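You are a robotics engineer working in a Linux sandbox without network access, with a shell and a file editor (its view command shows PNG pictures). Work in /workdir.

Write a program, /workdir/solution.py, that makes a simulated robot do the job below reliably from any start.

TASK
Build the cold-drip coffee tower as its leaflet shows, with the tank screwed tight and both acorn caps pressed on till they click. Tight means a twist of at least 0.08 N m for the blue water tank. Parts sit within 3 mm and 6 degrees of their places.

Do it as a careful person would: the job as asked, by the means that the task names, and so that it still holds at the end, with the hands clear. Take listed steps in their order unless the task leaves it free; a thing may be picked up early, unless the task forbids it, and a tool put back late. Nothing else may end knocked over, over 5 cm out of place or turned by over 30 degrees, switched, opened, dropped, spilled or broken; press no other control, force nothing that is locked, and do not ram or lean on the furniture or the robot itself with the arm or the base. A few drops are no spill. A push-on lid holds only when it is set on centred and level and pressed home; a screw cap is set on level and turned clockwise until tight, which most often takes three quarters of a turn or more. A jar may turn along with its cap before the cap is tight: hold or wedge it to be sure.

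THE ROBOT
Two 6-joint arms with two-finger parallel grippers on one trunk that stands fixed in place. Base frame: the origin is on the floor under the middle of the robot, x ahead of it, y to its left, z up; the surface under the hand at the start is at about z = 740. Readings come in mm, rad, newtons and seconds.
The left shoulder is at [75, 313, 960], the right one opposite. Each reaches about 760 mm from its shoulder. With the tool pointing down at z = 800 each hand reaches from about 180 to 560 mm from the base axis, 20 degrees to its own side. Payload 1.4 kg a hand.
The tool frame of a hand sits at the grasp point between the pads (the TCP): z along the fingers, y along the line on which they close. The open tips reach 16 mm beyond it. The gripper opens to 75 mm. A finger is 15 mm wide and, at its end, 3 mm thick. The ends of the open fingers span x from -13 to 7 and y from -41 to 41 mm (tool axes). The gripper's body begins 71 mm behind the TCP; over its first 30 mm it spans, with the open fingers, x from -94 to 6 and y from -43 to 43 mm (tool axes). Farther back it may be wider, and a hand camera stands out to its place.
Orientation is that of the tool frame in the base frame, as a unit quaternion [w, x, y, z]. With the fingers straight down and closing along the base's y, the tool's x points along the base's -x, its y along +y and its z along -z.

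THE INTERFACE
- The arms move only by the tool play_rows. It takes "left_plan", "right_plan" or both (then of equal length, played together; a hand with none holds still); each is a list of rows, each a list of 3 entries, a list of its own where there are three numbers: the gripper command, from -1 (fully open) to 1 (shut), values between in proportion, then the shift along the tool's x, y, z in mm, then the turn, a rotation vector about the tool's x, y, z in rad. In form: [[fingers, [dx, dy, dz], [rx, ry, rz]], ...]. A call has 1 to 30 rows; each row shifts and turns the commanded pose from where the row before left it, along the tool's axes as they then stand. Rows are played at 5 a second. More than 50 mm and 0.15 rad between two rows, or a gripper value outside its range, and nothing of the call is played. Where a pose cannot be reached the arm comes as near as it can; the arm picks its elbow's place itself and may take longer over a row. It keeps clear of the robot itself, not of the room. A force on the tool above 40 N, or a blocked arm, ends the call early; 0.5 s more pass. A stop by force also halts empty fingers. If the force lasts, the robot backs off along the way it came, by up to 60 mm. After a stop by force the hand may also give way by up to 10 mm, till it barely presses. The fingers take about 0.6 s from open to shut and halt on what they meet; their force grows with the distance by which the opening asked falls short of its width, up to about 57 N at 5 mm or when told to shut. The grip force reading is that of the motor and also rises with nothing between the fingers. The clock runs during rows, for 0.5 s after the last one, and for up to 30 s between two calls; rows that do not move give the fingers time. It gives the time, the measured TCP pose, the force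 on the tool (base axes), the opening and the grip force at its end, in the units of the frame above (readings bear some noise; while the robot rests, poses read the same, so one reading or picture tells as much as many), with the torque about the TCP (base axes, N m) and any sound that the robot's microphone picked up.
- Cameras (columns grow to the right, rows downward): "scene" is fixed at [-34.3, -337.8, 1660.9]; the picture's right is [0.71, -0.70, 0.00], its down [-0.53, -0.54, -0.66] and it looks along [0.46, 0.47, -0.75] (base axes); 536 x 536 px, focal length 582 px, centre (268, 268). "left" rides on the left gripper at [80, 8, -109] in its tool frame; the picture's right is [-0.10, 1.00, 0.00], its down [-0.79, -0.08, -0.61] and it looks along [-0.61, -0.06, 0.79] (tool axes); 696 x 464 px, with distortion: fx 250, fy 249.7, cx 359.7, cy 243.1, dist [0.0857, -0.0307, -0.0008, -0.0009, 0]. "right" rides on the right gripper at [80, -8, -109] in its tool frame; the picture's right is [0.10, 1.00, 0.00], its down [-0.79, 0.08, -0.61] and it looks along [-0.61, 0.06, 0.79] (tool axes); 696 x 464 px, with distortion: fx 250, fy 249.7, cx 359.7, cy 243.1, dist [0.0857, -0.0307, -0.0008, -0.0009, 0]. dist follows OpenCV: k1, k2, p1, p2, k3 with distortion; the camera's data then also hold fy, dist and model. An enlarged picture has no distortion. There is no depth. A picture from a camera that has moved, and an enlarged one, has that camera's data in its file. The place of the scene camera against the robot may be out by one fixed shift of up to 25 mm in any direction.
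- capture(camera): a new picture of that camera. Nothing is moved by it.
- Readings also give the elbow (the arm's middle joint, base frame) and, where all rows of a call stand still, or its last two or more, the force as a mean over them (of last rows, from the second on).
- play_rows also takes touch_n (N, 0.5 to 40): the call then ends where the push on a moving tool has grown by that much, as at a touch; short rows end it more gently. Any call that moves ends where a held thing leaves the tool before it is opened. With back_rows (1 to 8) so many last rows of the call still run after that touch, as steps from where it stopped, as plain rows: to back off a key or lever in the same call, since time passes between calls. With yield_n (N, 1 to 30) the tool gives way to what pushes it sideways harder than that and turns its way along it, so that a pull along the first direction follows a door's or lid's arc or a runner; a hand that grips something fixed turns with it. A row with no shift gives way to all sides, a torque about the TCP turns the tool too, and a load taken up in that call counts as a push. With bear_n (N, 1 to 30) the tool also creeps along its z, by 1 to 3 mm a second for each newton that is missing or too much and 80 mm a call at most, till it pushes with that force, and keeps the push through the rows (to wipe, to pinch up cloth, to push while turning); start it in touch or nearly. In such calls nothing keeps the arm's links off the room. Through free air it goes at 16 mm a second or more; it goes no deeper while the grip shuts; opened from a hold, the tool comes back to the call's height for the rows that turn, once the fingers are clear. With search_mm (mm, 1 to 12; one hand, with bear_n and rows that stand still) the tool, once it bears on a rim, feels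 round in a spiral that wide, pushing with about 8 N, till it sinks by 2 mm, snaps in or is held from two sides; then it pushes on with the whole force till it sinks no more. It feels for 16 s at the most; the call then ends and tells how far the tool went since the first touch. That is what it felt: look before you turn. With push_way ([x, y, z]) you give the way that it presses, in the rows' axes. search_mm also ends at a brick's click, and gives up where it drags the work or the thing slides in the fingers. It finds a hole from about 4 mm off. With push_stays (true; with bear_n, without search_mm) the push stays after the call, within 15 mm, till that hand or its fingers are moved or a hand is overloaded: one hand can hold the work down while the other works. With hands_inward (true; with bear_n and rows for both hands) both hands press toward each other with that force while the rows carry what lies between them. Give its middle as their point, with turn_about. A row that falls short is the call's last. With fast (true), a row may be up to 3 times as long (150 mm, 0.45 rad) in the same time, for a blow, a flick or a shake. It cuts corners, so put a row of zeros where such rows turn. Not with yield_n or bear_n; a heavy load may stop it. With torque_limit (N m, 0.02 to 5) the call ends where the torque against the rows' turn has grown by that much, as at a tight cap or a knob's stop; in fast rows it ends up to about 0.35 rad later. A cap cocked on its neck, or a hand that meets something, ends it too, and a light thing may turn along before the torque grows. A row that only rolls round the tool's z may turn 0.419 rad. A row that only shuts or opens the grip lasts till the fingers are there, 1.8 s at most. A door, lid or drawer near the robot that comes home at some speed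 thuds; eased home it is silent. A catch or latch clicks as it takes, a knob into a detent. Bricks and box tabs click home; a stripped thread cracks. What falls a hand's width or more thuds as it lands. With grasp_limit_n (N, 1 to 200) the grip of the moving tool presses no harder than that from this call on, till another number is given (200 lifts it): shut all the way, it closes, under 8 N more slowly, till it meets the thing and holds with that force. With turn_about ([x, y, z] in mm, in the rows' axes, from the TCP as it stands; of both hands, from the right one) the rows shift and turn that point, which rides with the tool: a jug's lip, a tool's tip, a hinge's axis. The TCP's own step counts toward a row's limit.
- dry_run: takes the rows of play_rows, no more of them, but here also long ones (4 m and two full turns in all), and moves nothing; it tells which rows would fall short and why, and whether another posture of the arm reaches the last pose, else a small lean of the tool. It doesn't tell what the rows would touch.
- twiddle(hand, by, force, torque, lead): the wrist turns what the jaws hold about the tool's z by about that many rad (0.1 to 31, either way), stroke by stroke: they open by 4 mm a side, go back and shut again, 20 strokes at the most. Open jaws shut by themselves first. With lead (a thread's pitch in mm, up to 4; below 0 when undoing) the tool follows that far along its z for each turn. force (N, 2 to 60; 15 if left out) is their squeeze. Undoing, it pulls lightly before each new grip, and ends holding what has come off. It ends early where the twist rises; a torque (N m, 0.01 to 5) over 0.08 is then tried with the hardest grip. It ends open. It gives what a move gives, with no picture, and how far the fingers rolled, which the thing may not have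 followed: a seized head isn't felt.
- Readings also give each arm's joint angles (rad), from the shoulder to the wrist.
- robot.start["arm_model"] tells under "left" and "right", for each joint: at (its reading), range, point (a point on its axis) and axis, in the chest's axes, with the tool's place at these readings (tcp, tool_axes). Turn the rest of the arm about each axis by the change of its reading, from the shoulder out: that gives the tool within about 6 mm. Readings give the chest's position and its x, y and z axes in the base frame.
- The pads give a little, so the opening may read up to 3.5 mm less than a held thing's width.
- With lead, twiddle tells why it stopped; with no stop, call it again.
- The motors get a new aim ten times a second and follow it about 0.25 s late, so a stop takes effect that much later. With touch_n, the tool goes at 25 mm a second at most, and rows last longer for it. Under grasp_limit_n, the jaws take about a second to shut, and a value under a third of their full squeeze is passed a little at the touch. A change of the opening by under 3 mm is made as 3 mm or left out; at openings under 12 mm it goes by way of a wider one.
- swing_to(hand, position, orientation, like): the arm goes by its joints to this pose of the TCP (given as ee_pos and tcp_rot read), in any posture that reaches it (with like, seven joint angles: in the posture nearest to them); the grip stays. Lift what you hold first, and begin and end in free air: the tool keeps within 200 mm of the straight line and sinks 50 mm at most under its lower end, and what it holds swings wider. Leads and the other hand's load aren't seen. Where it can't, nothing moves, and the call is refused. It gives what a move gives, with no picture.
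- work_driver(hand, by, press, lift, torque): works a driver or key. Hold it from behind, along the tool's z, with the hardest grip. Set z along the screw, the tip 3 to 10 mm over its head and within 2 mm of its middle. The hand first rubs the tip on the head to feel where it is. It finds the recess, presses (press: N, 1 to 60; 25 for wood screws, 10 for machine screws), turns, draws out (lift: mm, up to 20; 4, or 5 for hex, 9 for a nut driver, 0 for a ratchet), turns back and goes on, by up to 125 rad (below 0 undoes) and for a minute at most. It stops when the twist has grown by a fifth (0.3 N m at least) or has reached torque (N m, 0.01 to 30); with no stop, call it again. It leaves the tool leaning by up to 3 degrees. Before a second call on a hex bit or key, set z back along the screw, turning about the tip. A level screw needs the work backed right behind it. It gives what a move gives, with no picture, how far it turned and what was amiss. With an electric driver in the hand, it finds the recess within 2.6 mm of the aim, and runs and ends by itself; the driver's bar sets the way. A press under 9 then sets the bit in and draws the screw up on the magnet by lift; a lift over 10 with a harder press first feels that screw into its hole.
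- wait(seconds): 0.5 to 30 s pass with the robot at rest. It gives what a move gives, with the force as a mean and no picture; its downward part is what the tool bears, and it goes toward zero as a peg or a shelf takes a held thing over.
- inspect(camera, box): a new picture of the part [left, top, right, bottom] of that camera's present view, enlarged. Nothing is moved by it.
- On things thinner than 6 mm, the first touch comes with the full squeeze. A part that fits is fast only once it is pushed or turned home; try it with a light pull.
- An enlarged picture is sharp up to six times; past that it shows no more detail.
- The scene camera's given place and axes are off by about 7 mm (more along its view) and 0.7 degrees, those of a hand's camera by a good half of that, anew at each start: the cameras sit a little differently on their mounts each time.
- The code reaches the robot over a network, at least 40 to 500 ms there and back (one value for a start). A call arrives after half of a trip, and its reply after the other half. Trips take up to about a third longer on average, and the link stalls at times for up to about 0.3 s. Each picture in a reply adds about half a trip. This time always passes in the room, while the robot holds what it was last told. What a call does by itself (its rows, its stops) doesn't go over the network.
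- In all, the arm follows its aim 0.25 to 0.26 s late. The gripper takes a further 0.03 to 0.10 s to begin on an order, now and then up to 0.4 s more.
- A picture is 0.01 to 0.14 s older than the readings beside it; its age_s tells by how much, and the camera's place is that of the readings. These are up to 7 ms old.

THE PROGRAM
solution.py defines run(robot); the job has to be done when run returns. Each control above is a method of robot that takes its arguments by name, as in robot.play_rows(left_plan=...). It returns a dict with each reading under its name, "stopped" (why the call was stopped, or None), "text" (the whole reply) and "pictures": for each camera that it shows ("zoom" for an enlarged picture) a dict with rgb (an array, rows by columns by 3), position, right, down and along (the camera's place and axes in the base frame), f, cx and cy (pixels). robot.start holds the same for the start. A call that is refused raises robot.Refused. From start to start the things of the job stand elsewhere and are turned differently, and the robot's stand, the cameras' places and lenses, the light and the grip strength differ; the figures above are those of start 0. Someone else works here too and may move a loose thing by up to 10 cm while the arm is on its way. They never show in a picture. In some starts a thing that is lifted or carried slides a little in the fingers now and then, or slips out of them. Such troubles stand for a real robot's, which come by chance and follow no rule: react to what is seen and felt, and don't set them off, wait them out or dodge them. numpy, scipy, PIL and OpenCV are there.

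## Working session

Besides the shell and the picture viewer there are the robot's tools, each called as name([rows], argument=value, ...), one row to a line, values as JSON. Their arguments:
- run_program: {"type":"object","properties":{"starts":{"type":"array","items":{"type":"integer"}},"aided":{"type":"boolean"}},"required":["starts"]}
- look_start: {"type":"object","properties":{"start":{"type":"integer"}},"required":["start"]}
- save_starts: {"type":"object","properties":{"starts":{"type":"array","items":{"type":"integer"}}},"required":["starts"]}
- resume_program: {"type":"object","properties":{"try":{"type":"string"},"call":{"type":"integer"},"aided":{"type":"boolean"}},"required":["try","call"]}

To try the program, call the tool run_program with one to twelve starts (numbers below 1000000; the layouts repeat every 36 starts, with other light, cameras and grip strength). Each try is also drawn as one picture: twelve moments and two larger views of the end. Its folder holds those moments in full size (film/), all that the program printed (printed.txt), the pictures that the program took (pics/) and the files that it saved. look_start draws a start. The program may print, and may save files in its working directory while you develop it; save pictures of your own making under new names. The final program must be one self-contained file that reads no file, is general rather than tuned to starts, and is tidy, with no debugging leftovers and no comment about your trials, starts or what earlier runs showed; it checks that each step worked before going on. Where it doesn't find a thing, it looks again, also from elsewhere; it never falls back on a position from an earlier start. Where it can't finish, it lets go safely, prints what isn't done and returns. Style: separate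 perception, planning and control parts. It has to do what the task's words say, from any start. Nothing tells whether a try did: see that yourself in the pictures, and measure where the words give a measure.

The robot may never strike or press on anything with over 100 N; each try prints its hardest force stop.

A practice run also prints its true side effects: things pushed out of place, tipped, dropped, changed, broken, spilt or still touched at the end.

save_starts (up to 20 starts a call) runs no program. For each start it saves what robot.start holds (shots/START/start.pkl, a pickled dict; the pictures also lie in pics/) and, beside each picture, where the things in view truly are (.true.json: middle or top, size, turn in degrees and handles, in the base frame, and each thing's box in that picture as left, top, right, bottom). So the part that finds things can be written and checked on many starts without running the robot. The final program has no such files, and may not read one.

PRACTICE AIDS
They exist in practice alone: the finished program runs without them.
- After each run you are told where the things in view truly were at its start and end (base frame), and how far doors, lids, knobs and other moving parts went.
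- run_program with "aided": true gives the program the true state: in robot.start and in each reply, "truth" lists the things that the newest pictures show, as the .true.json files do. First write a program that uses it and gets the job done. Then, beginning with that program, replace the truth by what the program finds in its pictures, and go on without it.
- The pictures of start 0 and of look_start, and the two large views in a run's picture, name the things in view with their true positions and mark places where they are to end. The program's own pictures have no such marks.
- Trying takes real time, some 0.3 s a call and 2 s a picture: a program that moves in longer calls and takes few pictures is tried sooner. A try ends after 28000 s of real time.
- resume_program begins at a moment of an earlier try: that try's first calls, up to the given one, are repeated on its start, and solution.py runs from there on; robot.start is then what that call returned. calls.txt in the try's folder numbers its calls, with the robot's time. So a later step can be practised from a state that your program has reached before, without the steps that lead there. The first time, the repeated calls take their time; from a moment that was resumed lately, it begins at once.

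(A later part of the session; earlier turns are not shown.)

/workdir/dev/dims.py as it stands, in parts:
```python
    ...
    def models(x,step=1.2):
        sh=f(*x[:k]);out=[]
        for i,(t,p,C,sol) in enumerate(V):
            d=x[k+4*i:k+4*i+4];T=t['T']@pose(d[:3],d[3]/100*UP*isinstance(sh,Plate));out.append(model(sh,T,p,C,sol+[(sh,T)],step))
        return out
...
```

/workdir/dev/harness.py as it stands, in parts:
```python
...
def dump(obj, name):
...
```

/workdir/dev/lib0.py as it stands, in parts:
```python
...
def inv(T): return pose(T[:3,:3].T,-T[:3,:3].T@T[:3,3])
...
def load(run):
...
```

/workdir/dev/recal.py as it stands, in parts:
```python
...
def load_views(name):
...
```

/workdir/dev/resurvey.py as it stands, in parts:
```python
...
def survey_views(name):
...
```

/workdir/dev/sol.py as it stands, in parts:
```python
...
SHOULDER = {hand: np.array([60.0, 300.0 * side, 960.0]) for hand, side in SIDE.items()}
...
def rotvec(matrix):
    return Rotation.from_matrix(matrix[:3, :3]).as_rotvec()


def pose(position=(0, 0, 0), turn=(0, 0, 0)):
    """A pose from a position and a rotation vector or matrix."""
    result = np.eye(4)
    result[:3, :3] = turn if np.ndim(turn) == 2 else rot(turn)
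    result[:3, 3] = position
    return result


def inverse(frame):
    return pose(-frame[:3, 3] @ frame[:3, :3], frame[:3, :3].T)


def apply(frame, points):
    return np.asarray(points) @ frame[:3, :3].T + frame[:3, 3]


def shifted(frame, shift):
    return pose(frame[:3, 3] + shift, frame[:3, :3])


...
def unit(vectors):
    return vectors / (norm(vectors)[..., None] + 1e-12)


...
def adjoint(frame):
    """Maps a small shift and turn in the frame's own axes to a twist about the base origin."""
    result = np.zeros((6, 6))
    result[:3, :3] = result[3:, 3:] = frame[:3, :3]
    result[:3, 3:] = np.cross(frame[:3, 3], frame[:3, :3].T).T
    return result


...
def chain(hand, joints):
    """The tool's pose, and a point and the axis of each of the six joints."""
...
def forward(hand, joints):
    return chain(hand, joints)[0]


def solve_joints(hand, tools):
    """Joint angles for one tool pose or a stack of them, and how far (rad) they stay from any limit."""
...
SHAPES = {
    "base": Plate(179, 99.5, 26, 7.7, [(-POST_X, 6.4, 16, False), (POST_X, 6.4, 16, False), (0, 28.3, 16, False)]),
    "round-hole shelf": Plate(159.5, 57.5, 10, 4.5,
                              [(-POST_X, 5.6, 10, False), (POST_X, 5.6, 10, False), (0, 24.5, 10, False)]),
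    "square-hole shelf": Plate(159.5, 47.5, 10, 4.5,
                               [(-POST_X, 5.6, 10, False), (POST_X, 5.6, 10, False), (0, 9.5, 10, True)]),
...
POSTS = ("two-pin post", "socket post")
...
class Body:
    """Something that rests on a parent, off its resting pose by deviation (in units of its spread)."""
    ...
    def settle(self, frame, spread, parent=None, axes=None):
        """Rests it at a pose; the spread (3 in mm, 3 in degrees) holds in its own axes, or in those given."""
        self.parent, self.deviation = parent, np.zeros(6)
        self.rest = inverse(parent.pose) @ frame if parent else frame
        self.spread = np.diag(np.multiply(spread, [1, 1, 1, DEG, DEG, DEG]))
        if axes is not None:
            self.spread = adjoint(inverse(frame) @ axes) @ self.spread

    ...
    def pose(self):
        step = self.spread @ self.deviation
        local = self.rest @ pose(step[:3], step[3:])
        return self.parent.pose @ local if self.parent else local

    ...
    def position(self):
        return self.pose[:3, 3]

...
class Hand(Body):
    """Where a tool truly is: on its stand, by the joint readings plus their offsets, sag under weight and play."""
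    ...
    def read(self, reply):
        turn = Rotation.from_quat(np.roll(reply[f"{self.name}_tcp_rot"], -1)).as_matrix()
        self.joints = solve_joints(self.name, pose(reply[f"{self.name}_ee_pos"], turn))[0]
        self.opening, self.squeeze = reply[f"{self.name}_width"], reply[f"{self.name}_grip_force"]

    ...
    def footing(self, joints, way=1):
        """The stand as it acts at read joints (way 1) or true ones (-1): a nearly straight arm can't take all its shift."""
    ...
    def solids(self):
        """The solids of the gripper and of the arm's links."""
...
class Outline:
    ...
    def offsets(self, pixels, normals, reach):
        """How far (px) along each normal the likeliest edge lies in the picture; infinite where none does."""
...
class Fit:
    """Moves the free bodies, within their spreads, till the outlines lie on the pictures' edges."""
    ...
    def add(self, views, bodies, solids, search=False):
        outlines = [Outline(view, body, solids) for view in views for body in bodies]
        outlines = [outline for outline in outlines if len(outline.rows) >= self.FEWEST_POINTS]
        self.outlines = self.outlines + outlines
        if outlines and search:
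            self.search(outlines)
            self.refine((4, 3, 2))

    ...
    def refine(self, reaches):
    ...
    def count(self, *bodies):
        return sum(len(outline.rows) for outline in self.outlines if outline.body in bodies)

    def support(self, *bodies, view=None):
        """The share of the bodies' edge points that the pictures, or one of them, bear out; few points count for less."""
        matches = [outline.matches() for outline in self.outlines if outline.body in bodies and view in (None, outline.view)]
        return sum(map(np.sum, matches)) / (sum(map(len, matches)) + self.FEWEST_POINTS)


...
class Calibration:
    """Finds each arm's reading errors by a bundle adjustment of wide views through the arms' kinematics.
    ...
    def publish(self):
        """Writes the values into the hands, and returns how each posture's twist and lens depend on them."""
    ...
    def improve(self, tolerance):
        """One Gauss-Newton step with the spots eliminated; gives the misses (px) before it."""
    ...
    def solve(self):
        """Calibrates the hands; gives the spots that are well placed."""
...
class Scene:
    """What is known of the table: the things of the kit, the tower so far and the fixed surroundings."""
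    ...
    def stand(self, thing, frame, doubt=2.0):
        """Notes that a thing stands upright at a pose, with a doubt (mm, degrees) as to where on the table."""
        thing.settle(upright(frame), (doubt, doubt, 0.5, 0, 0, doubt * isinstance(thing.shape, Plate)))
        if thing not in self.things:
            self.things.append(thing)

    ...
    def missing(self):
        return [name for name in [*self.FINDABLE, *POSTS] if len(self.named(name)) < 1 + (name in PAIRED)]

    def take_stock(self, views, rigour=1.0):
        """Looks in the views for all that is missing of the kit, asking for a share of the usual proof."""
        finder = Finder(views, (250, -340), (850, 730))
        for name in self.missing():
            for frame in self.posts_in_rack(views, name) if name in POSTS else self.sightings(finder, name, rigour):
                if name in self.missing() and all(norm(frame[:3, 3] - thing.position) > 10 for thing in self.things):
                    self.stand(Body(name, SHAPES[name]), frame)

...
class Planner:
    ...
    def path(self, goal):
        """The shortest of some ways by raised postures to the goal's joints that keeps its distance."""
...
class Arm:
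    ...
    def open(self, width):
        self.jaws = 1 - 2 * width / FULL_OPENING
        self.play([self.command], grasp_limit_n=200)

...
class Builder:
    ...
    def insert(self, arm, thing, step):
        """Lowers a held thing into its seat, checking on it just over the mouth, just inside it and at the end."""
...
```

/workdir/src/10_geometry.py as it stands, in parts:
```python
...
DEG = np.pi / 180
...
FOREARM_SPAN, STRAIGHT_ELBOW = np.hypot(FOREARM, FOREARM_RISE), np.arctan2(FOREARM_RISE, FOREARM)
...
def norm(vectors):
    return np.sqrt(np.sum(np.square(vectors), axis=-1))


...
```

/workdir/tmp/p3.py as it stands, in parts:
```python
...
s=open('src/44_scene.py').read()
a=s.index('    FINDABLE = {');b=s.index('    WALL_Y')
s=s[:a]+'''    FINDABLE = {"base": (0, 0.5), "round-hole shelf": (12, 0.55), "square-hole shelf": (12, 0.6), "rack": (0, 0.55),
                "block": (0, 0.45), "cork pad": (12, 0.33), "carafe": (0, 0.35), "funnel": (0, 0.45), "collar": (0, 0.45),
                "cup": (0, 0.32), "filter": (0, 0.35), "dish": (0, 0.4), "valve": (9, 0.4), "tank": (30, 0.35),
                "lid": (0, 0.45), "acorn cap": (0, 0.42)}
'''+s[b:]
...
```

```bash
cd /workdir && cat src/10_geometry.py | sed -n 95,165p; cat > dev/perview.py <<'EOF'
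import sys,glob; sys.path.insert(0,'/workdir/dev'); __name__='x'
exec(open('/workdir/dev/resurvey.py').read())
for name in sys.argv[1:]:
    hands,near=survey_views(name); S=Scene(hands); S.take_stock(near,0.6); print(name,S.missing())
    for i,v in enumerate(near):
        f=Fit([]); f.add([v],S.things,v.hand.solids()+[(t.shape,t.pose) for t in S.things if not t.shape.clear]); h=v.hand
        print('  ',i,h.name[0],'q',(h.joints/DEG).round(),'bend %.0f'%((h.joints[2]-STRAIGHT_ELBOW)/DEG),'short %.1f'%norm((h.footing(h.joints)-h.stand)[:3,3]),'sup %.2f'%f.support(*S.things),f.count(*S.things),'dev',h.deviation)
EOF
python3 dev/perview.py 053_start48 053_start83 2>&1 | head -50
```

```text
    return np.arccos(np.clip(frame[2, 2], -1, 1))


def upright(frame):
    """The frame set upright by the shortest turn."""
    return turned(frame, unit(np.cross(frame[:3, 2], UP)) * tilt_of(frame), frame[:3, 3])


def adjoint(frame):
    """Maps a small shift and turn in the frame's own axes to a twist about the base origin."""
    result = np.zeros((6, 6))
    result[:3, :3] = result[3:, 3:] = frame[:3, :3]
    result[:3, 3:] = np.cross(frame[:3, 3], frame[:3, :3].T).T
    return result


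def tool_pose(position, tilt, heading, roll=0.0):
    """The tool leaning by tilt from straight down toward heading; at no roll the jaws are level."""
    return pose(position, rot(heading * UP) @ rot([0, np.pi - tilt, 0]) @ rot(roll * UP))


def bearing(hand, point):
    return np.arctan2(point[1] - SHOULDER[hand][1], point[0] - SHOULDER[hand][0])


def chain(hand, joints):
    """The tool's pose, and a point and the axis of each of the six joints."""
    side = SIDE[hand]
    plane = rot(-side * joints[0] * UP)
    upper, fore, wrist = (plane @ rot([0, pitch, 0]) for pitch in np.cumsum(joints[1:4]) - np.pi / 2)
    links = [SHOULDER[hand], plane[:, 0] * SHOULDER_OUT, upper[:, 0] * UPPER_ARM,
             fore @ [FOREARM, 0, FOREARM_RISE], wrist[:, 0] * WRIST_LINK, np.zeros(3)]
    points = np.cumsum(links, axis=0)
    tool = wrist @ rot(side * (joints[4] - np.pi / 2) * UP) @ rot([-side * joints[5], 0, 0]) @ TOOL_AXES
    axes = np.array([-side * UP, plane[:, 1], plane[:, 1], plane[:, 1], side * wrist[:, 2], -side * tool[:, 2]])
    return pose(points[5] + tool @ WRIST_TO_TCP, tool), points, axes


def forward(hand, joints):
    return chain(hand, joints)[0]


def solve_joints(hand, tools):
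    """Joint angles for one tool pose or a stack of them, and how far (rad) they stay from any limit."""
    side = SIDE[hand]
    axes = tools[..., :3, :3]
    x, y, z = np.moveaxis(tools[..., :3, 3] - axes @ WRIST_TO_TCP - SHOULDER[hand], -1, 0)
    yaw = np.arctan2(y, x)
    axes = axes @ TOOL_AXES.T
    cos, sin = np.cos(yaw)[..., None], np.sin(yaw)[..., None]
    ahead = cos * axes[..., 0, :] + sin * axes[..., 1, :]
    across = cos * axes[..., 1, :] - sin * axes[..., 0, :]
    pitch = np.arctan2(-axes[..., 2, 0], ahead[..., 0]) + np.pi / 2
    out = np.hypot(x, y) - SHOULDER_OUT - WRIST_LINK * np.sin(pitch)
    high = z - WRIST_LINK * np.cos(pitch)
    stretch = (out ** 2 + high ** 2 - UPPER_ARM ** 2 - FOREARM_SPAN ** 2) / (2 * UPPER_ARM * FOREARM_SPAN)
    bend = np.arccos(np.clip(stretch, -1, 1))
    shoulder = np.arctan2(out, high) - np.arctan2(np.sin(bend), UPPER_ARM / FOREARM_SPAN + np.cos(bend))
    elbow = bend + STRAIGHT_ELBOW
    joints = np.stack([-side * yaw, shoulder, elbow, pitch - shoulder - elbow,
                       np.pi / 2 + side * np.arcsin(np.clip(across[..., 0], -1, 1)),
                       side * np.arctan2(across[..., 2], across[..., 1])], axis=-1)
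    room = np.minimum(joints - JOINT_LOW, JOINT_HIGH - joints).min(axis=-1)
    return joints, np.minimum(room, np.where(stretch < 1, bend / 4, 1 - stretch))


def travel(step):
    """About how far (mm) a change of the joint angles moves the hand's fastest point."""
    return norm(step * np.array([500, 450, 350, 250, 220, 200]))
053_start48 ['two-pin post', 'socket post']
   0 l q [ -9.  -5. 108.  70.  97.  41.] bend 94 short 0.0 sup 0.51 1029 dev [-0.7 -0.  -0.6 -0.6 -0.1  0.4]
   1 l q [ 2. 19. 91. 70. 90. 23.] bend 77 short 0.0 sup 0.43 1191 dev [-1.4 -0.1 -0.2 -0.5  0.5  0. ]
   2 l q [ 23.  -8. 102.  67. 105.  60.] bend 88 short 0.0 sup 0.45 1535 dev [-0.9  0.3 -0.7 -1.   0.5  0.5]
   3 l q [36. 30. 72. 73. 91.  2.] bend 58 short 0.0 sup 0.45 999 dev [-1.1 -0.1 -0.   0.1  0.3 -0.2]
   4 l q [ 23.  41.  51.  77. 101.  26.] bend 37 short 0.0 sup 0.43 669 dev [ 1.  -0.   0.6  0.6 -0.7 -0.1]
   5 l q [ 6. 12. 77. 65. 67. -8.] bend 63 short 0.0 sup 0.41 917 dev [ 0.5  0.6  0.  -0.5  0.5 -0.1]
   6 l q [ -6.  33.  68.  69.  79. -25.] bend 54 short 0.0 sup 0.53 777 dev [ 1.3 -0.4  0.5  0.9 -0.6 -0.2]
   7 l q [-21.  30.  72.  61.  99.  37.] bend 59 short 0.0 sup 0.59 726 dev [ 0.8  0.   0.6  0.8 -1.  -0.8]
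   8 l q [-15.  -1.  91.  76.  83. -44.] bend 78 short 0.0 sup 0.56 1615 dev [-0.3  0.5  0.2 -0.2  0.8  0.5]
   9 l q [-32.  24.  82.  70.  87. -27.] bend 68 short 0.0 sup 0.46 922 dev [ 1.4  0.   0.1  0.1 -0.5  0.2]
   10 r q [  9.   7. 102.  65.  89.  -6.] bend 89 short 0.0 sup 0.44 339 dev [-0.9  0.1 -0.5 -0.4  0.1  0.1]
   11 r q [ 11.  24.  79.  57.  90. -14.] bend 65 short 0.7 sup 0.35 743 dev [-1.1 -0.3  1.2  1.2 -0.8  0.7]
   12 r q [  6.  11.  78.  72.  61. -24.] bend 64 short 0.0 sup 0.32 2064 dev [ 0.4 -0.6  1.4  2.4  0.5 -0.2]
   13 r q [ 14.  35.  62.  64.  72. -23.] bend 49 short 7.5 sup 0.33 1591 dev [-0.9  0.3 -0.7 -0.6 -0.4  0.9]
   14 r q [42. 30. 62. 73. 88.  7.] bend 48 short 6.3 sup 0.38 1606 dev [ 0.5 -0.2  0.4  0.7 -0.9  1.4]
   15 r q [ 41.  44.  46.  68. 102.  28.] bend 32 short 13.4 sup 0.17 1051 dev [ 2.5 -0.7 -1.7 -2.1  0.  -0.7]
   16 r q [ 33.  45.  46.  74. 103.  22.] bend 32 short 14.2 sup 0.15 1107 dev [ 1.7  0.8 -1.4 -2.9 -0.6 -0.1]
   17 r q [26. 31. 76. 74. 90. 41.] bend 62 short 3.3 sup 0.37 822 dev [ 0.5  1.4  1.1  0.9  1.4 -0.6]
   18 r q [36.  9. 97. 70. 99. 45.] bend 83 short 0.0 sup 0.34 668 dev [-1.4 -0.7  0.7  0.6 -0.2 -0.3]
   19 r q [ 6. -7. 98. 70. 91. 17.] bend 84 short 0.0 sup 0.39 742 dev [-0.5 -0.9 -0.3  0.5  0.6 -1. ]
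053_start83 ['socket post']
   0 l q [ -9.  -5. 108.  70.  97.  40.] bend 94 short 0.0 sup 0.54 1142 dev [ 0.7  0.1 -0.7 -0.9 -0.5 -0.2]
   1 l q [ 2. 20. 90. 70. 90. 23.] bend 77 short 0.0 sup 0.52 1154 dev [-1.2 -0.1 -0.  -0.5  1.4  0.2]
   2 l q [ 23.  -9. 102.  66. 105.  61.] bend 88 short 0.0 sup 0.57 1801 dev [-0.9  0.2 -0.7 -0.5  0.3  0.1]
   3 l q [36. 31. 71. 73. 90.  2.] bend 58 short 0.0 sup 0.55 1378 dev [-1.3  0.6  0.  -0.6  0.9  0.7]
   4 l q [ 23.  42.  51.  77. 101.  26.] bend 37 short 0.0 sup 0.53 1183 dev [ 0.6 -0.4  0.6  0.6 -0.9 -0.4]
   5 l q [ 6. 12. 78. 65. 67. -8.] bend 64 short 0.0 sup 0.57 1042 dev [ 0.3  0.5  0.1  0.  -0.5 -0.4]
   6 l q [ -6.  32.  69.  68.  79. -24.] bend 56 short 0.0 sup 0.66 1055 dev [ 1.  -0.5  0.2  1.  -0.6 -0.6]
   7 l q [-21.  30.  72.  61.  99.  37.] bend 59 short 0.0 sup 0.67 663 dev [ 0.5 -0.1  0.3  0.9 -0.4 -0.4]
   8 l q [-15.  -2.  92.  76.  83. -44.] bend 78 short 0.0 sup 0.68 1820 dev [-0.5  0.4  0.1 -0.5  0.5  1.6]
   9 l q [-31.  23.  82.  70.  88. -27.] bend 68 short 0.0 sup 0.61 960 dev [ 1.4 -0.   0.3  0.3 -0.5 -0.6]
   10 r q [  9.   7. 103.  65.  89.  -6.] bend 89 short 0.0 sup 0.31 438 dev [-1.2  0.1 -0.2 -0.3 -0.5  0.5]
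   11 r q [ 11.  24.  79.  56.  90. -13.] bend 65 short 3.4 sup 0.22 523 dev [-0.4 -0.6  0.4 -0.4 -0.4  0.2]
   12 r q [  6.  11.  78.  72.  61. -24.] bend 65 short 0.0 sup 0.28 1985 dev [ 0.6 -0.5  1.4  2.1  0.4 -1.3]
   13 r q [ 14.  36.  63.  64.  72. -23.] bend 49 short 10.7 sup 0.27 1392 dev [-1.2 -0.4 -1.3 -1.2 -0.9  1.7]
   14 r q [42. 31. 62. 73. 88.  8.] bend 48 short 8.1 sup 0.43 1399 dev [ 1.   0.2  0.3  0.8 -0.9  1. ]
   15 r q [ 41.  44.  45.  69. 102.  28.] bend 31 short 16.4 sup 0.36 1167 dev [ 2.   0.  -0.6 -0.5 -0.9  0.7]
   16 r q [ 33.  45.  46.  74. 103.  22.] bend 33 short 17.3 sup 0.19 825 dev [ 0.2  1.  -0.5 -1.1 -1.6 -0.4]
   17 r q [27. 31. 76. 74. 91. 41.] bend 62 short 6.8 sup 0.28 864 dev [ 0.5  1.1 -0.3 -0.9  2.1 -1.2]
   18 r q [36.  9. 97. 70. 98. 45.] bend 83 short 0.0 sup 0.23 636 dev [-0.5 -1.   1.4  1.5  0.6  0.2]
   19 r q [ 6. -7. 97. 70. 91. 16.] bend 84 short 0.0 sup 0.43 652 dev [-0.1 -0.7 -0.5  0.3  1.7 -1.4]
```

```bash
cd /workdir && cat > dev/trueposes.py <<'EOF'
import sys,glob; sys.path.insert(0,'/workdir/dev'); __name__='x'
exec(open('/workdir/dev/resurvey.py').read())
for name in sys.argv[1:]:
    hands,near=survey_views(name); S=Scene(hands); S.take_stock(near,0.5); T={}
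    for e in lib0.load('/workdir/runs/'+name)[:62]:
        for t in e['r'].get('truth',[]) or []: T[(t['name'],*t['centre'])]=t
    keep=[]
    for b in S.things:
        c=[t for t in T.values() if b.name.split()[0] in t['name'] and norm(b.position[:2]-t['centre'][:2])<20]
        if c and 'post' not in b.name:
            b.settle(pose([*c[0]['centre'][:2],b.position[2]],b.pose[:3,:3]),(0.35,0.35,0.2,0,0,1.0*isinstance(b.shape,Plate))); keep.append(b)
    for t in T.values():
        if t['name'] in POSTS and all(norm(b.position[:2]-t['centre'][:2])>5 for b in keep):
            b=Body(t['name'],SHAPES[t['name']]); b.settle(pose([*t['centre'][:2],748 if 'two' in b.name else 746]),(0.35,0.35,0.2,0,0,0)); keep.append(b)
    sol=[(t.shape,t.pose) for t in S.things if not t.shape.clear and 'post' not in t.name]+[(t.shape,t.pose) for t in keep if 'post' in t.name]
    class Free(Body): pass
    for v in near:
        h=v.hand; f=Free(); f.settle(h.pose,(5,5,5,0.3,0.3,0.3),None,h.pose@h.mount); f.mount,f.lens,f.old=h.mount,h.lens,h; v.hand=f
        fit=Fit([f]); fit.add([v],keep,sol+h.solids(),search=True); fit.refine((6,4,3,2))
    fit=Fit([v.hand for v in near]+keep)
    for v in near: fit.add([v],keep,sol+v.hand.old.solids())
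    fit.refine((5,4,3,3,2,2)); cov=np.linalg.inv(fit.information)
    out=[dict(hand=v.hand.old.name,q=v.hand.old.joints,T=v.hand.pose,model=v.hand.old.pose,sup=fit.support(*keep,view=v),cov=v.hand.spread@cov[6*i:6*i+6,6*i:6*i+6]@v.hand.spread.T,off=v.hand.old.offsets,stand=v.hand.old.stand) for i,v in enumerate(near)]
    pickle.dump(out,open('/workdir/dev/tp_%s.pkl'%name,'wb'))
    print(name,' '.join('%d'%(100*o['sup']) for o in out))
    if len(sys.argv)<4:
      for i,o in enumerate(out[10:]): print('  ',i,'err',(o['T']-o['model'])[:3,3],'sd',np.sqrt(np.diag(o['cov'])[:3]),'dq',(solve_joints(o['hand'],o['T'])[0]-o['q'])/DEG,'true-read',(o['T']-forward(o['hand'],o['q']))[:3,3])
EOF
python3 dev/trueposes.py 053_start48 > /tmp/h1.txt 2>&1 & python3 dev/trueposes.py 053_start83 > /tmp/h2.txt 2>&1; wait; cat /tmp/h1.txt /tmp/h2.txt | head -30
```

```text
053_start48 77 76 0 83 0 0 0 84 0 79 0 0 0 0 0 0 0 0 0 0
   0 err [0. 0. 0.] sd [5. 5. 5.] dq [ 0.9  3.9 -4.   3.2  0.6 -0.8] true-read [ 4.3  2.7 -1. ]
   1 err [0. 0. 0.] sd [5. 5. 5.] dq [ 0.5  4.8 -6.4  5.4  0.7 -0.9] true-read [ 3.7  1.7 -4.6]
   2 err [0. 0. 0.] sd [5. 5. 5.] dq [ 1.   4.7 -5.   3.6  1.1 -0.6] true-read [ 6.7  3.3 -6.3]
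   3 err [0. 0. 0.] sd [5. 5. 5.] dq [ 0.3  4.5 -6.2  4.9  0.8 -1.1] true-read [ 2.5 -0.3 -7.1]
   4 err [0. 0. 0.] sd [5. 5. 5.] dq [-1.1  4.5 -6.3  5.1  0.6 -2.7] true-read [ 9.2 -7.9 -4.2]
   5 err [0. 0. 0.] sd [5. 5. 5.] dq [-0.7  3.9 -5.8  4.6  0.6 -2.8] true-read [ 4.6 -8.6 -6.9]
   6 err [0. 0. 0.] sd [5. 5. 5.] dq [-0.4  4.1 -5.9  4.6  0.6 -2.3] true-read [ 2.1 -6.4 -6.6]
   7 err [0. 0. 0.] sd [5. 5. 5.] dq [-0.2  4.5 -6.4  5.4  1.  -2.2] true-read [ 4.2 -3.9 -0.6]
   8 err [0. 0. 0.] sd [5. 5. 5.] dq [-1.2  3.9 -4.4  3.4  0.8 -2.8] true-read [ 8.9 -5.9 -0.2]
   9 err [0. 0. 0.] sd [5. 5. 5.] dq [ 1.1  4.1 -2.9  2.1  1.  -0.6] true-read [ 5.5  2.6 -5.8]
053_start83 78 77 0 0 0 0 91 87 0 81 0 0 0 0 0 0 0 0 0 0
   0 err [0. 0. 0.] sd [5. 5. 5.] dq [ 1.4  5.4 -5.4  4.5  1.  -0.8] true-read [ 5.1  4.3 -1.7]
   1 err [0. 0. 0.] sd [5. 5. 5.] dq [ 1.   5.7 -7.4  6.4  1.2 -1.4] true-read [ 3.1  3.2 -6.7]
   2 err [0. 0. 0.] sd [5. 5. 5.] dq [ 1.6  5.5 -5.9  4.5  1.6 -0.8] true-read [ 5.8  6.  -8.4]
   3 err [0. 0. 0.] sd [5. 5. 5.] dq [ 0.6  5.3 -7.3  6.3  1.3 -1.5] true-read [ 0.6  0.  -9.4]
   4 err [0. 0. 0.] sd [5. 5. 5.] dq [-1.1  5.7 -7.4  6.6  1.3 -3.5] true-read [  9.  -11.3  -8.5]
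   5 err [0. 0. 0.] sd [5. 5. 5.] dq [-0.8  5.1 -6.7  6.2  1.1 -3.5] true-read [  3.  -13.8 -13. ]
   6 err [0. 0. 0.] sd [5. 5. 5.] dq [-0.5  5.2 -6.9  6.3  1.  -3.1] true-read [  0.  -11.5 -10.4]
   7 err [0. 0. 0.] sd [5. 5. 5.] dq [-0.1  5.5 -7.4  6.5  1.7 -2.7] true-read [ 4.3 -5.8 -2.4]
   8 err [0. 0. 0.] sd [5. 5. 5.] dq [-1.1  5.4 -5.6  4.8  1.5 -3.4] true-read [ 9.7 -7.9 -2.2]
   9 err [0. 0. 0.] sd [5. 5. 5.] dq [ 1.9  5.  -3.3  2.8  1.7 -0.6] true-read [ 4.4  4.5 -8.5]
```

```bash
cd /workdir && sed -i 's/for v in near: fit.add(\[v\],keep,sol+v.hand.old.solids())/for v in near: fit.add([v],keep,sol+[(s,v.hand.pose@inverse(v.hand.old.pose)@p) for s,p in v.hand.old.solids()])/' dev/trueposes.py && python3 dev/trueposes.py 053_start48 > /tmp/h1.txt 2>&1 & cd /workdir; sleep 1; python3 dev/trueposes.py 053_start83 > /tmp/h2.txt 2>&1; wait; cat /tmp/h1.txt /tmp/h2.txt | head -30
```

```text
053_start48 77 77 78 81 86 72 84 84 75 81 73 83 73 79 78 82 86 77 80 83
   0 err [-1.3 -6.5  3.3] sd [1.2 1.  1.1] dq [-0.1  3.3 -4.   3.8  0.8 -1.8] true-read [ 3.  -3.8  2.3]
   1 err [-1.8 -6.2  3.9] sd [0.5 0.5 0.5] dq [-0.2  3.6 -5.5  5.2  0.8 -1.6] true-read [ 1.9 -4.5 -0.7]
   2 err [-5.7 -5.2  3.1] sd [0.3 0.3 0.3] dq [ 0.4  2.6 -3.2  3.3  1.4 -1.2] true-read [ 1.1 -1.9 -3.2]
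   3 err [-0.8 -5.1  5.3] sd [0.2 0.2 0.2] dq [-0.1  3.5 -5.8  5.2  1.2 -1.6] true-read [ 1.7 -5.4 -1.8]
   4 err [-3.3 -1.   2.9] sd [0.3 0.2 0.2] dq [-0.6  3.3 -5.   4.7  1.5 -2.2] true-read [ 5.8 -8.9 -1.3]
   5 err [-1.5  1.6  4.4] sd [0.2 0.2 0.2] dq [-0.2  4.5 -7.9  6.2  1.5 -2.1] true-read [ 3.2 -7.  -2.5]
   6 err [-0.7  0.3  5.9] sd [0.3 0.3 0.2] dq [-0.1  4.7 -8.4  6.5  1.2 -1.9] true-read [ 1.4 -6.  -0.7]
   7 err [-1.4 -2.3  2.5] sd [0.5 0.4 0.4] dq [-0.2  3.5 -5.5  5.2  1.4 -2.1] true-read [ 2.8 -6.2  1.9]
   8 err [-3.3 -3.1  3.1] sd [0.8 0.7 0.5] dq [-1.1  2.9 -3.9  3.9  1.1 -2.8] true-read [ 5.6 -9.   2.8]
   9 err [-5.4 -5.5  4.5] sd [0.6 0.5 0.6] dq [ 0.3  2.6 -2.5  2.7  1.1 -1.4] true-read [ 0.1 -2.9 -1.3]
053_start83 79 77 81 82 84 85 87 87 80 81 78 68 64 76 69 82 84 78 78 78
   0 err [-2.7 -7.4  3.4] sd [0.9 0.7 1.1] dq [ 0.3  4.4 -4.9  4.9  1.2 -1.9] true-read [ 2.4 -3.1  1.7]
   1 err [-1.1 -7.8  3.3] sd [0.8 0.7 0.9] dq [ 0.   5.  -7.1  6.7  1.1 -2.4] true-read [ 2.  -4.6 -3.5]
   2 err [-4.9 -6.7  2.1] sd [0.3 0.3 0.3] dq [ 0.7  3.8 -4.2  4.4  1.6 -1.8] true-read [ 1.  -0.7 -6.3]
   3 err [ 1.3 -6.3  4.8] sd [0.3 0.2 0.3] dq [-0.1  5.4 -8.6  7.7  1.5 -2.4] true-read [ 1.8 -6.2 -4.6]
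   4 err [-1.9 -2.   1.9] sd [0.4 0.3 0.3] dq [-0.9  4.8 -6.3  6.3  1.8 -3.4] true-read [  7.  -13.3  -6.5]
   5 err [-1.2 -0.2  3.8] sd [0.2 0.2 0.2] dq [-0.6  5.3 -8.   7.4  1.6 -3.2] true-read [  1.8 -14.   -9.2]
   6 err [-0.2 -0.8  4.7] sd [0.4 0.3 0.3] dq [-0.5  5.6 -8.7  7.8  1.4 -3.1] true-read [ -0.2 -12.3  -5.7]
   7 err [-0.6 -2.7  1.8] sd [0.6 0.5 0.3] dq [-0.3  4.9 -6.9  6.3  2.  -2.9] true-read [ 3.7 -8.4 -0.7]
   8 err [-3.7 -5.   1.2] sd [0.9 0.8 0.5] dq [-1.3  3.9 -4.   4.4  1.8 -3.8] true-read [  6. -13.  -1.]
   9 err [-4.4 -6.3  5.7] sd [0.8 0.7 1.2] dq [ 0.9  4.  -3.6  4.   1.7 -1.7] true-read [ 0.  -1.7 -2.8]
```

```bash
cd /workdir && (python3 dev/trueposes.py 053_start{39,36,42,46,51,52,54,55} 051_start1 > /tmp/h1.txt 2>&1 & python3 dev/trueposes.py 051_start{2,4,5,7,8,9,13,14,17} > /tmp/h2.txt 2>&1; wait; cat /tmp/h1.txt /tmp/h2.txt | head -30)
```

```text
053_start39 78 74 77 80 83 75 84 81 76 79 81 85 74 81 78 86 87 80 81 81
053_start36 74 76 74 76 85 71 77 81 70 78 79 82 71 79 75 86 85 80 82 77
053_start42 73 74 72 74 82 72 74 79 69 77 85 81 73 75 78 84 87 82 78 80
053_start46 79 81 78 78 85 83 84 82 78 81 77 84 64 71 72 85 76 81 78 76
053_start51 80 79 80 80 88 79 86 81 74 76 83 79 73 80 79 86 85 84 82 72
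053_start52 83 79 81 80 84 83 80 83 77 82 82 81 73 77 78 82 85 79 81 76
053_start54 78 77 79 82 91 81 81 85 78 82 79 79 69 74 76 88 85 76 72 78
053_start55 75 77 79 75 86 79 78 83 77 77 82 83 74 77 78 82 84 77 82 77
051_start1 75 78 78 79 87 74 86 86 74 77 80 85 72 84 78 88 86 82 80 79
051_start2 71 72 71 78 81 68 78 81 69 77 81 85 70 77 74 83 81 73 79 78
051_start4 72 76 74 78 84 79 81 81 74 76 75 88 69 73 71 84 82 79 80 78
051_start5 77 78 78 78 84 75 80 85 76 82 75 84 69 72 72 77 84 81 79 77
051_start7 77 77 81 83 88 87 85 85 76 78 81 84 73 79 81 89 88 80 82 82
051_start8 83 81 83 82 92 85 89 87 79 80 81 83 69 77 76 88 86 85 80 80
051_start9 72 75 73 76 81 68 75 78 69 76 80 80 70 78 74 86 85 83 82 76
051_start13 81 76 86 85 90 79 89 83 78 84 85 76 73 78 79 85 84 82 81 77
051_start14 82 75 79 80 88 78 88 83 79 82 71 85 67 77 74 80 82 85 79 73
051_start17 66 72 70 77 79 68 77 77 66 75 80 81 70 75 75 83 85 80 77 76
```

```bash
cd /workdir && cat > dev/models.py <<'EOF'
import sys,glob; sys.path.insert(0,'/workdir/dev')
exec(open('/workdir/dev/sol.py').read()); exec(open('/workdir/dev/harness.py').read())
from scipy.optimize import least_squares
D={}
for f in sorted(glob.glob('/workdir/dev/tp_*.pkl')):
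    o=pickle.load(open(f,'rb')); k=f.split('start')[-1][:-4]; D[k+'l']=o[:10]; D[k+'r']=o[10:]
def lev(h,q):
    tool,points,axes=chain(h,q); return np.cross(apply(tool,Hand.WEIGHT_CENTRE)-points,axes)[:,2]/1000
def off(h,q,x): return forward(h,q+x[:6]*DEG*3+(Calibration.USUAL_SAG+x[6:12]*Calibration.SPREAD[6:12])*lev(h,q))
def M0(h,q,x,g): return off(h,q,x)
def M1(h,q,x,g): return pose(x[15:18]*30,x[18:21]*DEG*[.3,2,1])@off(h,q,x)
def M3(h,q,x,g):
    T=off(h,q,x);p=forward(h,q)[:3,3]; return pose(p+(0.3+0.3*x[18])*(T[:3,3]-p)+x[15:18]*3,T[:3,:3])
def fit(M,o,g=None):
    def res(x):
        r=[x]
        for v in o:
            T=M(v['hand'],v['q'],x,g)@pose(x[21:24]*0.5,x[12:15]*0.2*DEG); d=inverse(T)@v['T']; e=np.r_[d[:3,3],rotvec(d)]
            if 'W' not in v:
                _,P,A=chain(v['hand'],v['q']);J=adjoint(inverse(forward(v['hand'],v['q'])))@np.vstack([np.cross(P,A).T,A.T])*Hand.PLAY
                v['W']=np.linalg.cholesky(np.linalg.inv(v['cov']+J@J.T)).T
            r.append(v['W']@e)
        return np.concatenate(r)
    s=least_squares(res,np.zeros(24),max_nfev=12); return np.sqrt(np.mean(s.fun[24:]**2)),s.x
if __name__=='__main__':
  for k,o in D.items():
    if norm(o[0]['stand'][:3,3])>float(sys.argv[1]):
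        r=[fit(M,o) for M in (M0,M1,M3)]; x=r[2][1]
        print(k,*['%.2f'%a[0] for a in r],'M3 off',x[:6]*3,'alpha %.2f'%(0.3+0.3*x[18]),'c',x[15:18]*3)
EOF
python3 dev/models.py 22 | head -30
```

```text
2l 1.65 0.63 1.56 M3 off [-0.1  0.1 -1.1  0.5 -0.8  0.9] alpha 0.38 c [-0.7  0.9  0.8]
5r 1.36 0.61 0.82 M3 off [-0.4  0.1 -1.4  3.1 -0.6 -0.9] alpha 0.71 c [ 4.7 -0.5 -1.1]
7r 1.60 0.69 1.27 M3 off [-0.4  0.4 -0.5 -0.9 -0.8 -6. ] alpha 0.75 c [-5.2  2.5  4.1]
9l 4.73 0.78 1.00 M3 off [-0.  -0.7  0.1  5.  -1.5 -1.1] alpha 0.95 c [19.7  3.7 -3.7]
36l 4.32 0.64 1.30 M3 off [ 0.  -0.8  0.2  4.3 -1.4  2. ] alpha 0.86 c [15.9  5.6 -2.9]
36r 1.93 0.67 1.09 M3 off [-0.6  0.5 -1.9  4.9 -1.  -1. ] alpha 0.89 c [ 9.6  0.3 -2.9]
42r 1.71 0.59 0.91 M3 off [-0.3  0.1 -0.9  3.5  0.  -1.1] alpha 0.79 c [ 7.2  0.5 -1.4]
46r 1.34 0.82 1.20 M3 off [-0.8  0.3 -1.   1.6 -2.3  1.6] alpha 0.72 c [ 0.8 -3.   0.9]
48r 2.06 0.87 1.01 M3 off [-0.1  0.2 -1.3  4.   1.2 -1.8] alpha 0.79 c [ 8.9  2.4 -1.7]
52l 2.39 0.56 1.32 M3 off [ 0.7 -1.  -0.2  2.7  1.5 -1.7] alpha 0.80 c [ 7.5 -2.  -3.3]
54l 3.10 0.57 0.94 M3 off [ 0.1 -0.7  0.   3.3  0.3 -0.9] alpha 0.92 c [12.3 -0.8 -1.9]
55l 2.54 0.50 1.32 M3 off [ 0.2 -0.7 -0.6  3.3  0.2  2.4] alpha 0.75 c [ 8.2  1.7 -3.2]
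83r 2.71 1.10 1.43 M3 off [ 0.2  0.7 -2.9  6.7  1.6 -2.3] alpha 0.95 c [15.1  2.9 -8.7]
```

```bash
cd /workdir && cat > /tmp/m2.py <<'EOF'
__name__='x'
exec(open('/workdir/dev/models.py').read())
def M2(h,q,x,g):
    H=Hand.__new__(Hand);H.name=h;H.stand=pose(x[15:18]*30,x[18:21]*DEG*[.3,2,1]);H.MOST_ELBOW_ERROR=g*DEG
    return H.footing(q)@off(h,q,x)
def M4(h,q,x,g): return pose(x[15:18]*30)@off(h,q,x)
for k in ('48r','83r','9l','36l','55l','36r','46r'):
    o=D[k]; r,x=fit(M1,o); print(k,'M1 %.2f'%r,'off',x[:6]*3,'stand',x[15:18]*30,x[18:21]*[.3,2,1],'at shoulder',apply(pose(x[15:18]*30,x[18:21]*DEG*[.3,2,1]),SHOULDER[o[0]['hand']])-SHOULDER[o[0]['hand']],'M2',*['%.2f'%fit(M2,o,g)[0] for g in (8,10.3,13,16)],'shift only %.2f'%fit(M4,o)[0])
    if k in ('48r','83r'):
        for v in o:
            T=M1(v['hand'],v['q'],x,0)@pose(x[21:24]*0.5,x[12:15]*0.2*DEG); print('    bend %.0f'%((v['q'][2]-STRAIGHT_ELBOW)/DEG),(v['T']-T)[:3,3],rotvec(v['T']@inverse(T))/DEG)
EOF
python3 /tmp/m2.py | head -40
```

```text
48r M1 0.87 off [-0.1  0.7 -1.   3.7  1.1 -1.6] stand [24.2  6.7 -2.2] [ 0.2 -0.8  0.2] at shoulder [11.9  3.  -2.7] M2 0.87 0.87 0.87 0.87 shift only 1.02
    bend 89 [ 1.6 -1.  -0.3] [0.2 0.4 0.1]
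    bend 65 [ 1.1 -1.3  0.5] [ 0.1  0.4 -0.1]
    bend 64 [ 0.   0.7 -0.7] [-0.1 -0.   0.1]
    bend 49 [ 0.1 -1.4  0.5] [ 0.  -0.  -0.1]
    bend 48 [ 0.9 -0.4 -0. ] [ 0.  -0.  -0.1]
    bend 32 [-0.8  1.7  0.7] [ 0.  -0.3  0.2]
    bend 32 [-1.2  1.4  0.1] [ 0.1 -0.   0.1]
    bend 62 [ 0.  -0.2 -0.1] [-0.1  0.3  0.3]
    bend 83 [ 1.7 -1.8  0.9] [0.1 0.4 0. ]
    bend 84 [ 0.9 -0.1 -0.5] [ 0.  -0.   0.1]
83r M1 1.10 off [ 0.2  0.8 -2.5  6.8  0.9 -2. ] stand [ 34.9  -6.7 -15.1] [-0.5 -1.   0.2] at shoulder [ 19.5   1.4 -11.8] M2 0.83 0.89 1.10 1.10 shift only 1.39
    bend 89 [-0.6  0.6  0.3] [ 0.2  0.2 -0.1]
    bend 65 [ 0.4 -0.9  0.5] [ 0.1  0.3 -0.1]
    bend 65 [ 1.   1.1 -0.4] [-0.  -0.2  0.1]
    bend 49 [ 0.3 -1.3  1.2] [ 0.  -0.1 -0.1]
    bend 48 [ 2.2  0.2 -0. ] [-0.1 -0.1 -0.1]
    bend 31 [-1.5 -0.2  0.2] [-0.1  0.  -0. ]
    bend 33 [-2.1 -0.9 -0.6] [ 0.   0.3 -0. ]
    bend 62 [ 0.2  0.6 -0.5] [-0.  -0.   0.3]
    bend 83 [ 1.2 -1.6  0.1] [0.1 0.1 0. ]
    bend 84 [2.1 1.1 1.1] [-0.2  0.1  0.1]
9l M1 0.78 off [-0.2 -0.3 -0.1  5.1 -1.4 -1.1] stand [29.9  1.6 -5. ] [-0.1 -0.6 -0.2] at shoulder [21.2  3.5 -5.1] M2 0.88 0.75 0.78 0.78 shift only 0.98
36l M1 0.64 off [-0.2  0.2  0.3  4.1 -1.4  1.9] stand [36.1  7.6 -4.5] [ 0.1 -1.1 -0.2] at shoulder [18.3  6.2 -3.1] M2 0.64 0.64 0.64 0.64 shift only 1.33
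55l M1 0.50 off [-0.   0.5 -0.5  2.9  0.2  2.4] stand [29.9  1.4 -4.6] [-0.  -1.2 -0.2] at shoulder [10.4  1.7 -3.7] M2 0.50 0.50 0.50 0.50 shift only 1.38
36r M1 0.67 off [-0.6  0.7 -1.   4.3 -1.7 -0.8] stand [29.2 -9.1 -6.5] [-0.5 -0.9  0.1] at shoulder [13.6 -1.4 -3.3] M2 0.67 0.67 0.67 0.67 shift only 1.10
46r M1 0.82 off [-0.8  0.7  0.   1.  -2.9  1.8] stand [26.  -8.9 -1.9] [-0.2 -1.3  0. ] at shoulder [ 4.1 -4.8  0.5] M2 0.82 0.82 0.82 0.82 shift only 1.25
```

```bash
cd /workdir && cat > dev/calerr.py <<'EOF'
import sys; __name__='x'
exec(open('/workdir/dev/recal.py').read())
exec(sys.argv[1])
for name in sys.argv[2:]:
    L,hands,wide,near=load_views(name); tp=pickle.load(open('/workdir/dev/tp_%s.pkl'%name,'rb'))
    C=Calibration(list(hands.values()),wide);C.solve();m=C.improve(0.4);C.publish()
    e=np.array([(v.hand.pose-o['T'])[:3,3] for v,o in zip(wide,tp)])
    print(name[9:],(m<0.7).sum(),'%.0f'%(C.values@C.values),*['%s mean %s sd %s off %s st %s'%(n[0],x.mean(0),x.std(0),h.offsets[1:4]/DEG,h.stand[:3,3].round()) for (n,h),x in zip(hands.items(),(e[:10],e[10:]))])
EOF
python3 dev/calerr.py "Hand.MOST_ELBOW_ERROR=0.5" 053_start{48,83,36} 051_start9 > /tmp/h1.txt 2>&1 & cd /workdir; python3 dev/calerr.py "pass" 053_start{48,83,36} 051_start9 > /tmp/h2.txt 2>&1; wait; cat /tmp/h1.txt /tmp/h2.txt | head
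```

```text
48 2943 45 l mean [ 0.6  1.8 -0.3] sd [0.3 0.4 0.4] off [-0.3  0.3 -2.7] st [-4.  2.  3.] r mean [-0.4  2.4 -1.4] sd [1.  0.4 0.5] off [0.1 0.3 2.9] st [23.  8. -0.]
83 2549 55 l mean [ 0.6  4.6 -0.1] sd [0.5 0.6 0.5] off [ 0.2 -0.  -2.9] st [1. 7. 2.] r mean [-1.3  2.8 -0.4] sd [1.2 0.7 0.7] off [ 0.5 -0.6  5. ] st [35.  0. -8.]
36 2586 56 l mean [ 1.4 -1.5 -0.4] sd [0.3 0.3 0.5] off [0.1 0.4 4.1] st [33.  8. -4.] r mean [ 1.7 -0.6 -1.3] sd [0.4 0.7 0.8] off [-0.1  0.3  3.7] st [28. -9. -4.]
9 2779 46 l mean [ 1.1 -2.6 -1.1] sd [0.5 0.3 0.4] off [-0.4  0.2  5. ] st [25.  1. -3.] r mean [ 0.9 -1.5 -1.8] sd [0.7 0.5 0.7] off [ 0.   0.6 -0.2] st [14.  3.  2.]
48 2818 131 l mean [ 1.3 -2.8 -1. ] sd [1.  1.4 1. ] off [-0.8  0.6 -2.5] st [-11.  -0.   4.] r mean [ 2.5  3.4 -4. ] sd [1.8 2.9 1.1] off [-1.3  3.3  1.2] st [31. 24.  9.]
83 2498 114 l mean [ 1.6 -1.5 -0.9] sd [0.6 0.8 1. ] off [-0.5  0.4 -2.6] st [-5.  5.  2.] r mean [ 2.   4.5 -3.3] sd [1.9 2.7 1.4] off [-1.3  2.5  3.8] st [48. 19. -2.]
36 2589 60 l mean [ 2.5 -2.1 -0.6] sd [0.5 0.4 0.5] off [-0.   0.8  3.8] st [36.  7. -3.] r mean [ 1.9 -0.2 -1.3] sd [0.4 0.6 0.8] off [-0.1  0.2  3.7] st [30. -8. -5.]
9 2775 73 l mean [ 3.  -4.6 -2.3] sd [1.3 1.3 1.1] off [-1.2  1.3  4.6] st [30. -5. -2.] r mean [ 1.1 -0.1 -2.3] sd [0.8 0.8 0.6] off [-0.1  0.6 -0.1] st [13.  2.  1.]
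```

```bash
cd /workdir && cat > /tmp/m3.py <<'EOF'
__name__='x'
exec(open('/workdir/dev/models.py').read())
def M2(h,q,x,g):
    H=Hand.__new__(Hand);H.name=h;H.stand=pose(x[15:18]*30,x[18:21]*DEG*[.3,2,1]);H.MOST_ELBOW_ERROR=g*DEG
    return H.footing(q)@off(h,q,x)
def J(h,q):
    T,P,A=chain(h,q); return T,np.vstack([np.cross(A,T[:3,3]-P).T,A.T])
def M5(h,q,x,g):  # one linear step from read joints toward the registered pose
    T,Jq=J(h,q); G=M1(h,q,x,0); e=np.r_[(G-T)[:3,3],rotvec(G@inverse(T))]; w=np.array([1,1,1,300,300,300])/1000
    A=Jq*w[:,None]; return forward(h,q+np.linalg.solve(A.T@A+g*g*np.eye(6),A.T@(e*w)))
def M6(h,q,x,g):  # link lengths off
    T=M1(h,q,x,0); _,P,_=chain(h,q); return shifted(T,unit(P[2]-P[1])*x[6]*3+unit(P[3]-P[2])*x[11]*3)
def M7(h,q,x,g):  # gain errors on J2, J3
    return M1(h,q+np.array([0,x[6]*0.02*(q[1]-.4),x[11]*0.02*(q[2]-1.3),0,0,0]),x,0)
for k in ('48r','83r','9l','36l','46r','48l','83l','17l'):
    o=D[k]; print(k,'M1 %.2f'%fit(M1,o)[0],'M2',*['%.2f'%fit(M2,o,g)[0] for g in (10.3,)],'M5',*['%.2f'%fit(M5,o,g)[0] for g in (0,0.01,0.02,0.04)],*['M %.2f %s'%(r,x[[6,11]]) for r,x in (fit(M6,o),fit(M7,o))])
EOF
python3 /tmp/m3.py | head -40
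```

```text
48r M1 0.87 M2 0.87 M5 0.86 0.87 0.91 1.17 M 0.85 [-0.4 -0.1] M 0.84 [-0.3 -0. ]
83r M1 1.10 M2 0.89 M5 0.91 0.90 0.92 1.17 M 0.88 [-1.3 -0.4] M 0.93 [-0.8 -0.5]
9l M1 0.78 M2 0.75 M5 0.72 0.74 0.82 1.24 M 0.76 [-0.2 -0.2] M 0.77 [-0.1 -0.2]
36l M1 0.64 M2 0.64 M5 0.63 0.65 0.72 1.09 M 0.63 [-0. -0.] M 0.63 [-0.  -0.1]
46r M1 0.82 M2 0.82 M5 0.81 0.82 0.82 0.84 M 0.75 [0.2 0.7] M 0.80 [0.2 0.2]
48l M1 0.59 M2 0.59 M5 0.62 0.60 0.57 0.64 M 0.55 [0.2 0.3] M 0.57 [0.1 0.2]
83l M1 0.60 M2 0.60 M5 0.60 0.60 0.64 0.86 M 0.60 [ 0.  -0.2] M 0.60 [0.1 0. ]
17l M1 0.66 M2 0.66 M5 0.66 0.66 0.67 0.71 M 0.64 [ 0.3 -0.2] M 0.64 [0.2 0.1]
```

```bash
cd /workdir && cat > /tmp/v1.py <<'EOF'
_i=Calibration.__init__
def ini(s,*a):
    _i(s,*a)
    for p in s.downward: p.MOST_ELBOW_ERROR=1.0
Calibration.__init__=ini
EOF
cat > /tmp/v2.py <<'EOF'
exec(open('/tmp/v1.py').read())
_p=Calibration.publish
def pub(s):
    B=_p(s).reshape(len(s.postures),7,-1); n=len(s.SPREAD)
    for i,p in enumerate(s.postures):
        k=[h.name for h in s.hands].index(p.name)*n; st=p.stand; F=p.footing(p.joints)
        for j in range(6):
            d=np.eye(6)[j]*s.SPREAD[12+j]*0.01; p.stand=pose(d[:3],d[3:])@st; D=p.footing(p.joints)@inverse(F); B[i,:6,k+12+j]=np.r_[D[:3,3],rotvec(D)]*100
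        p.stand=st
    return B.reshape(-1,len(s.values))
Calibration.publish=pub
EOF
python3 dev/calerr.py "exec(open('/tmp/v1.py').read())" 053_start{48,83,36} 051_start9 > /tmp/h1.txt 2>&1 & cd /workdir; python3 dev/calerr.py "exec(open('/tmp/v2.py').read())" 053_start{48,83,36} 051_start9 > /tmp/h2.txt 2>&1; wait; cat /tmp/h1.txt /tmp/h2.txt | head
```

```text
48 2833 121 l mean [ 1.5 -2.7 -1. ] sd [0.9 1.3 1. ] off [-0.8  0.5 -2.5] st [-14.   0.   5.] r mean [ 1.7  3.  -3.9] sd [1.7 2.7 1.2] off [-1.1  3.3  1.1] st [25. 25. 11.]
83 2502 88 l mean [ 1.8 -1.  -0.9] sd [0.8 0.7 1. ] off [-0.4  0.3 -2.5] st [-11.   6.   4.] r mean [ 0.1  3.7 -3.1] sd [1.6 2.3 1.6] off [-0.9  2.5  3.3] st [34. 19.  4.]
36 2588 57 l mean [ 1.6 -1.7 -0.5] sd [0.4 0.3 0.5] off [0.1 0.6 3.9] st [33.  7. -3.] r mean [ 1.7 -0.3 -1.4] sd [0.4 0.7 0.8] off [-0.1  0.2  3.7] st [28. -9. -4.]
9 2780 58 l mean [ 1.2 -3.8 -2.2] sd [1.1 1.1 1.1] off [-0.9  1.1  4.5] st [23. -5.  0.] r mean [ 1.  -0.1 -2.4] sd [0.9 0.8 0.7] off [-0.1  0.6 -0.1] st [10.  1.  2.]
48 2950 44 l mean [ 0.3  1.3 -0.3] sd [0.4 0.4 0.5] off [-0.3  0.2 -2.7] st [-4.  1.  3.] r mean [-0.3  1.9 -1.5] sd [1.  0.5 0.6] off [-0.   0.5  2.7] st [24.  8.  0.]
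83 2544 44 l mean [ 0.4  3.  -0.3] sd [0.3 0.4 0.6] off [ 0.1  0.  -2.8] st [1. 7. 1.] r mean [-1.   2.7 -0.8] sd [0.8 0.5 0.7] off [0.2 0.2 4.5] st [36.  4. -6.]
36 2588 56 l mean [ 1.4 -1.6 -0.4] sd [0.3 0.3 0.5] off [0.1 0.5 4. ] st [33.  7. -3.] r mean [ 1.6 -0.4 -1.3] sd [0.4 0.7 0.8] off [-0.1  0.3  3.7] st [28. -9. -4.]
9 2779 46 l mean [-0.6 -1.8 -1.3] sd [0.3 0.4 0.3] off [-0.3 -0.2  5.3] st [28. -1. -6.] r mean [ 0.1 -0.7 -1.8] sd [0.6 0.5 0.7] off [ 0.1  0.6 -0.3] st [17.  2.  1.]
```

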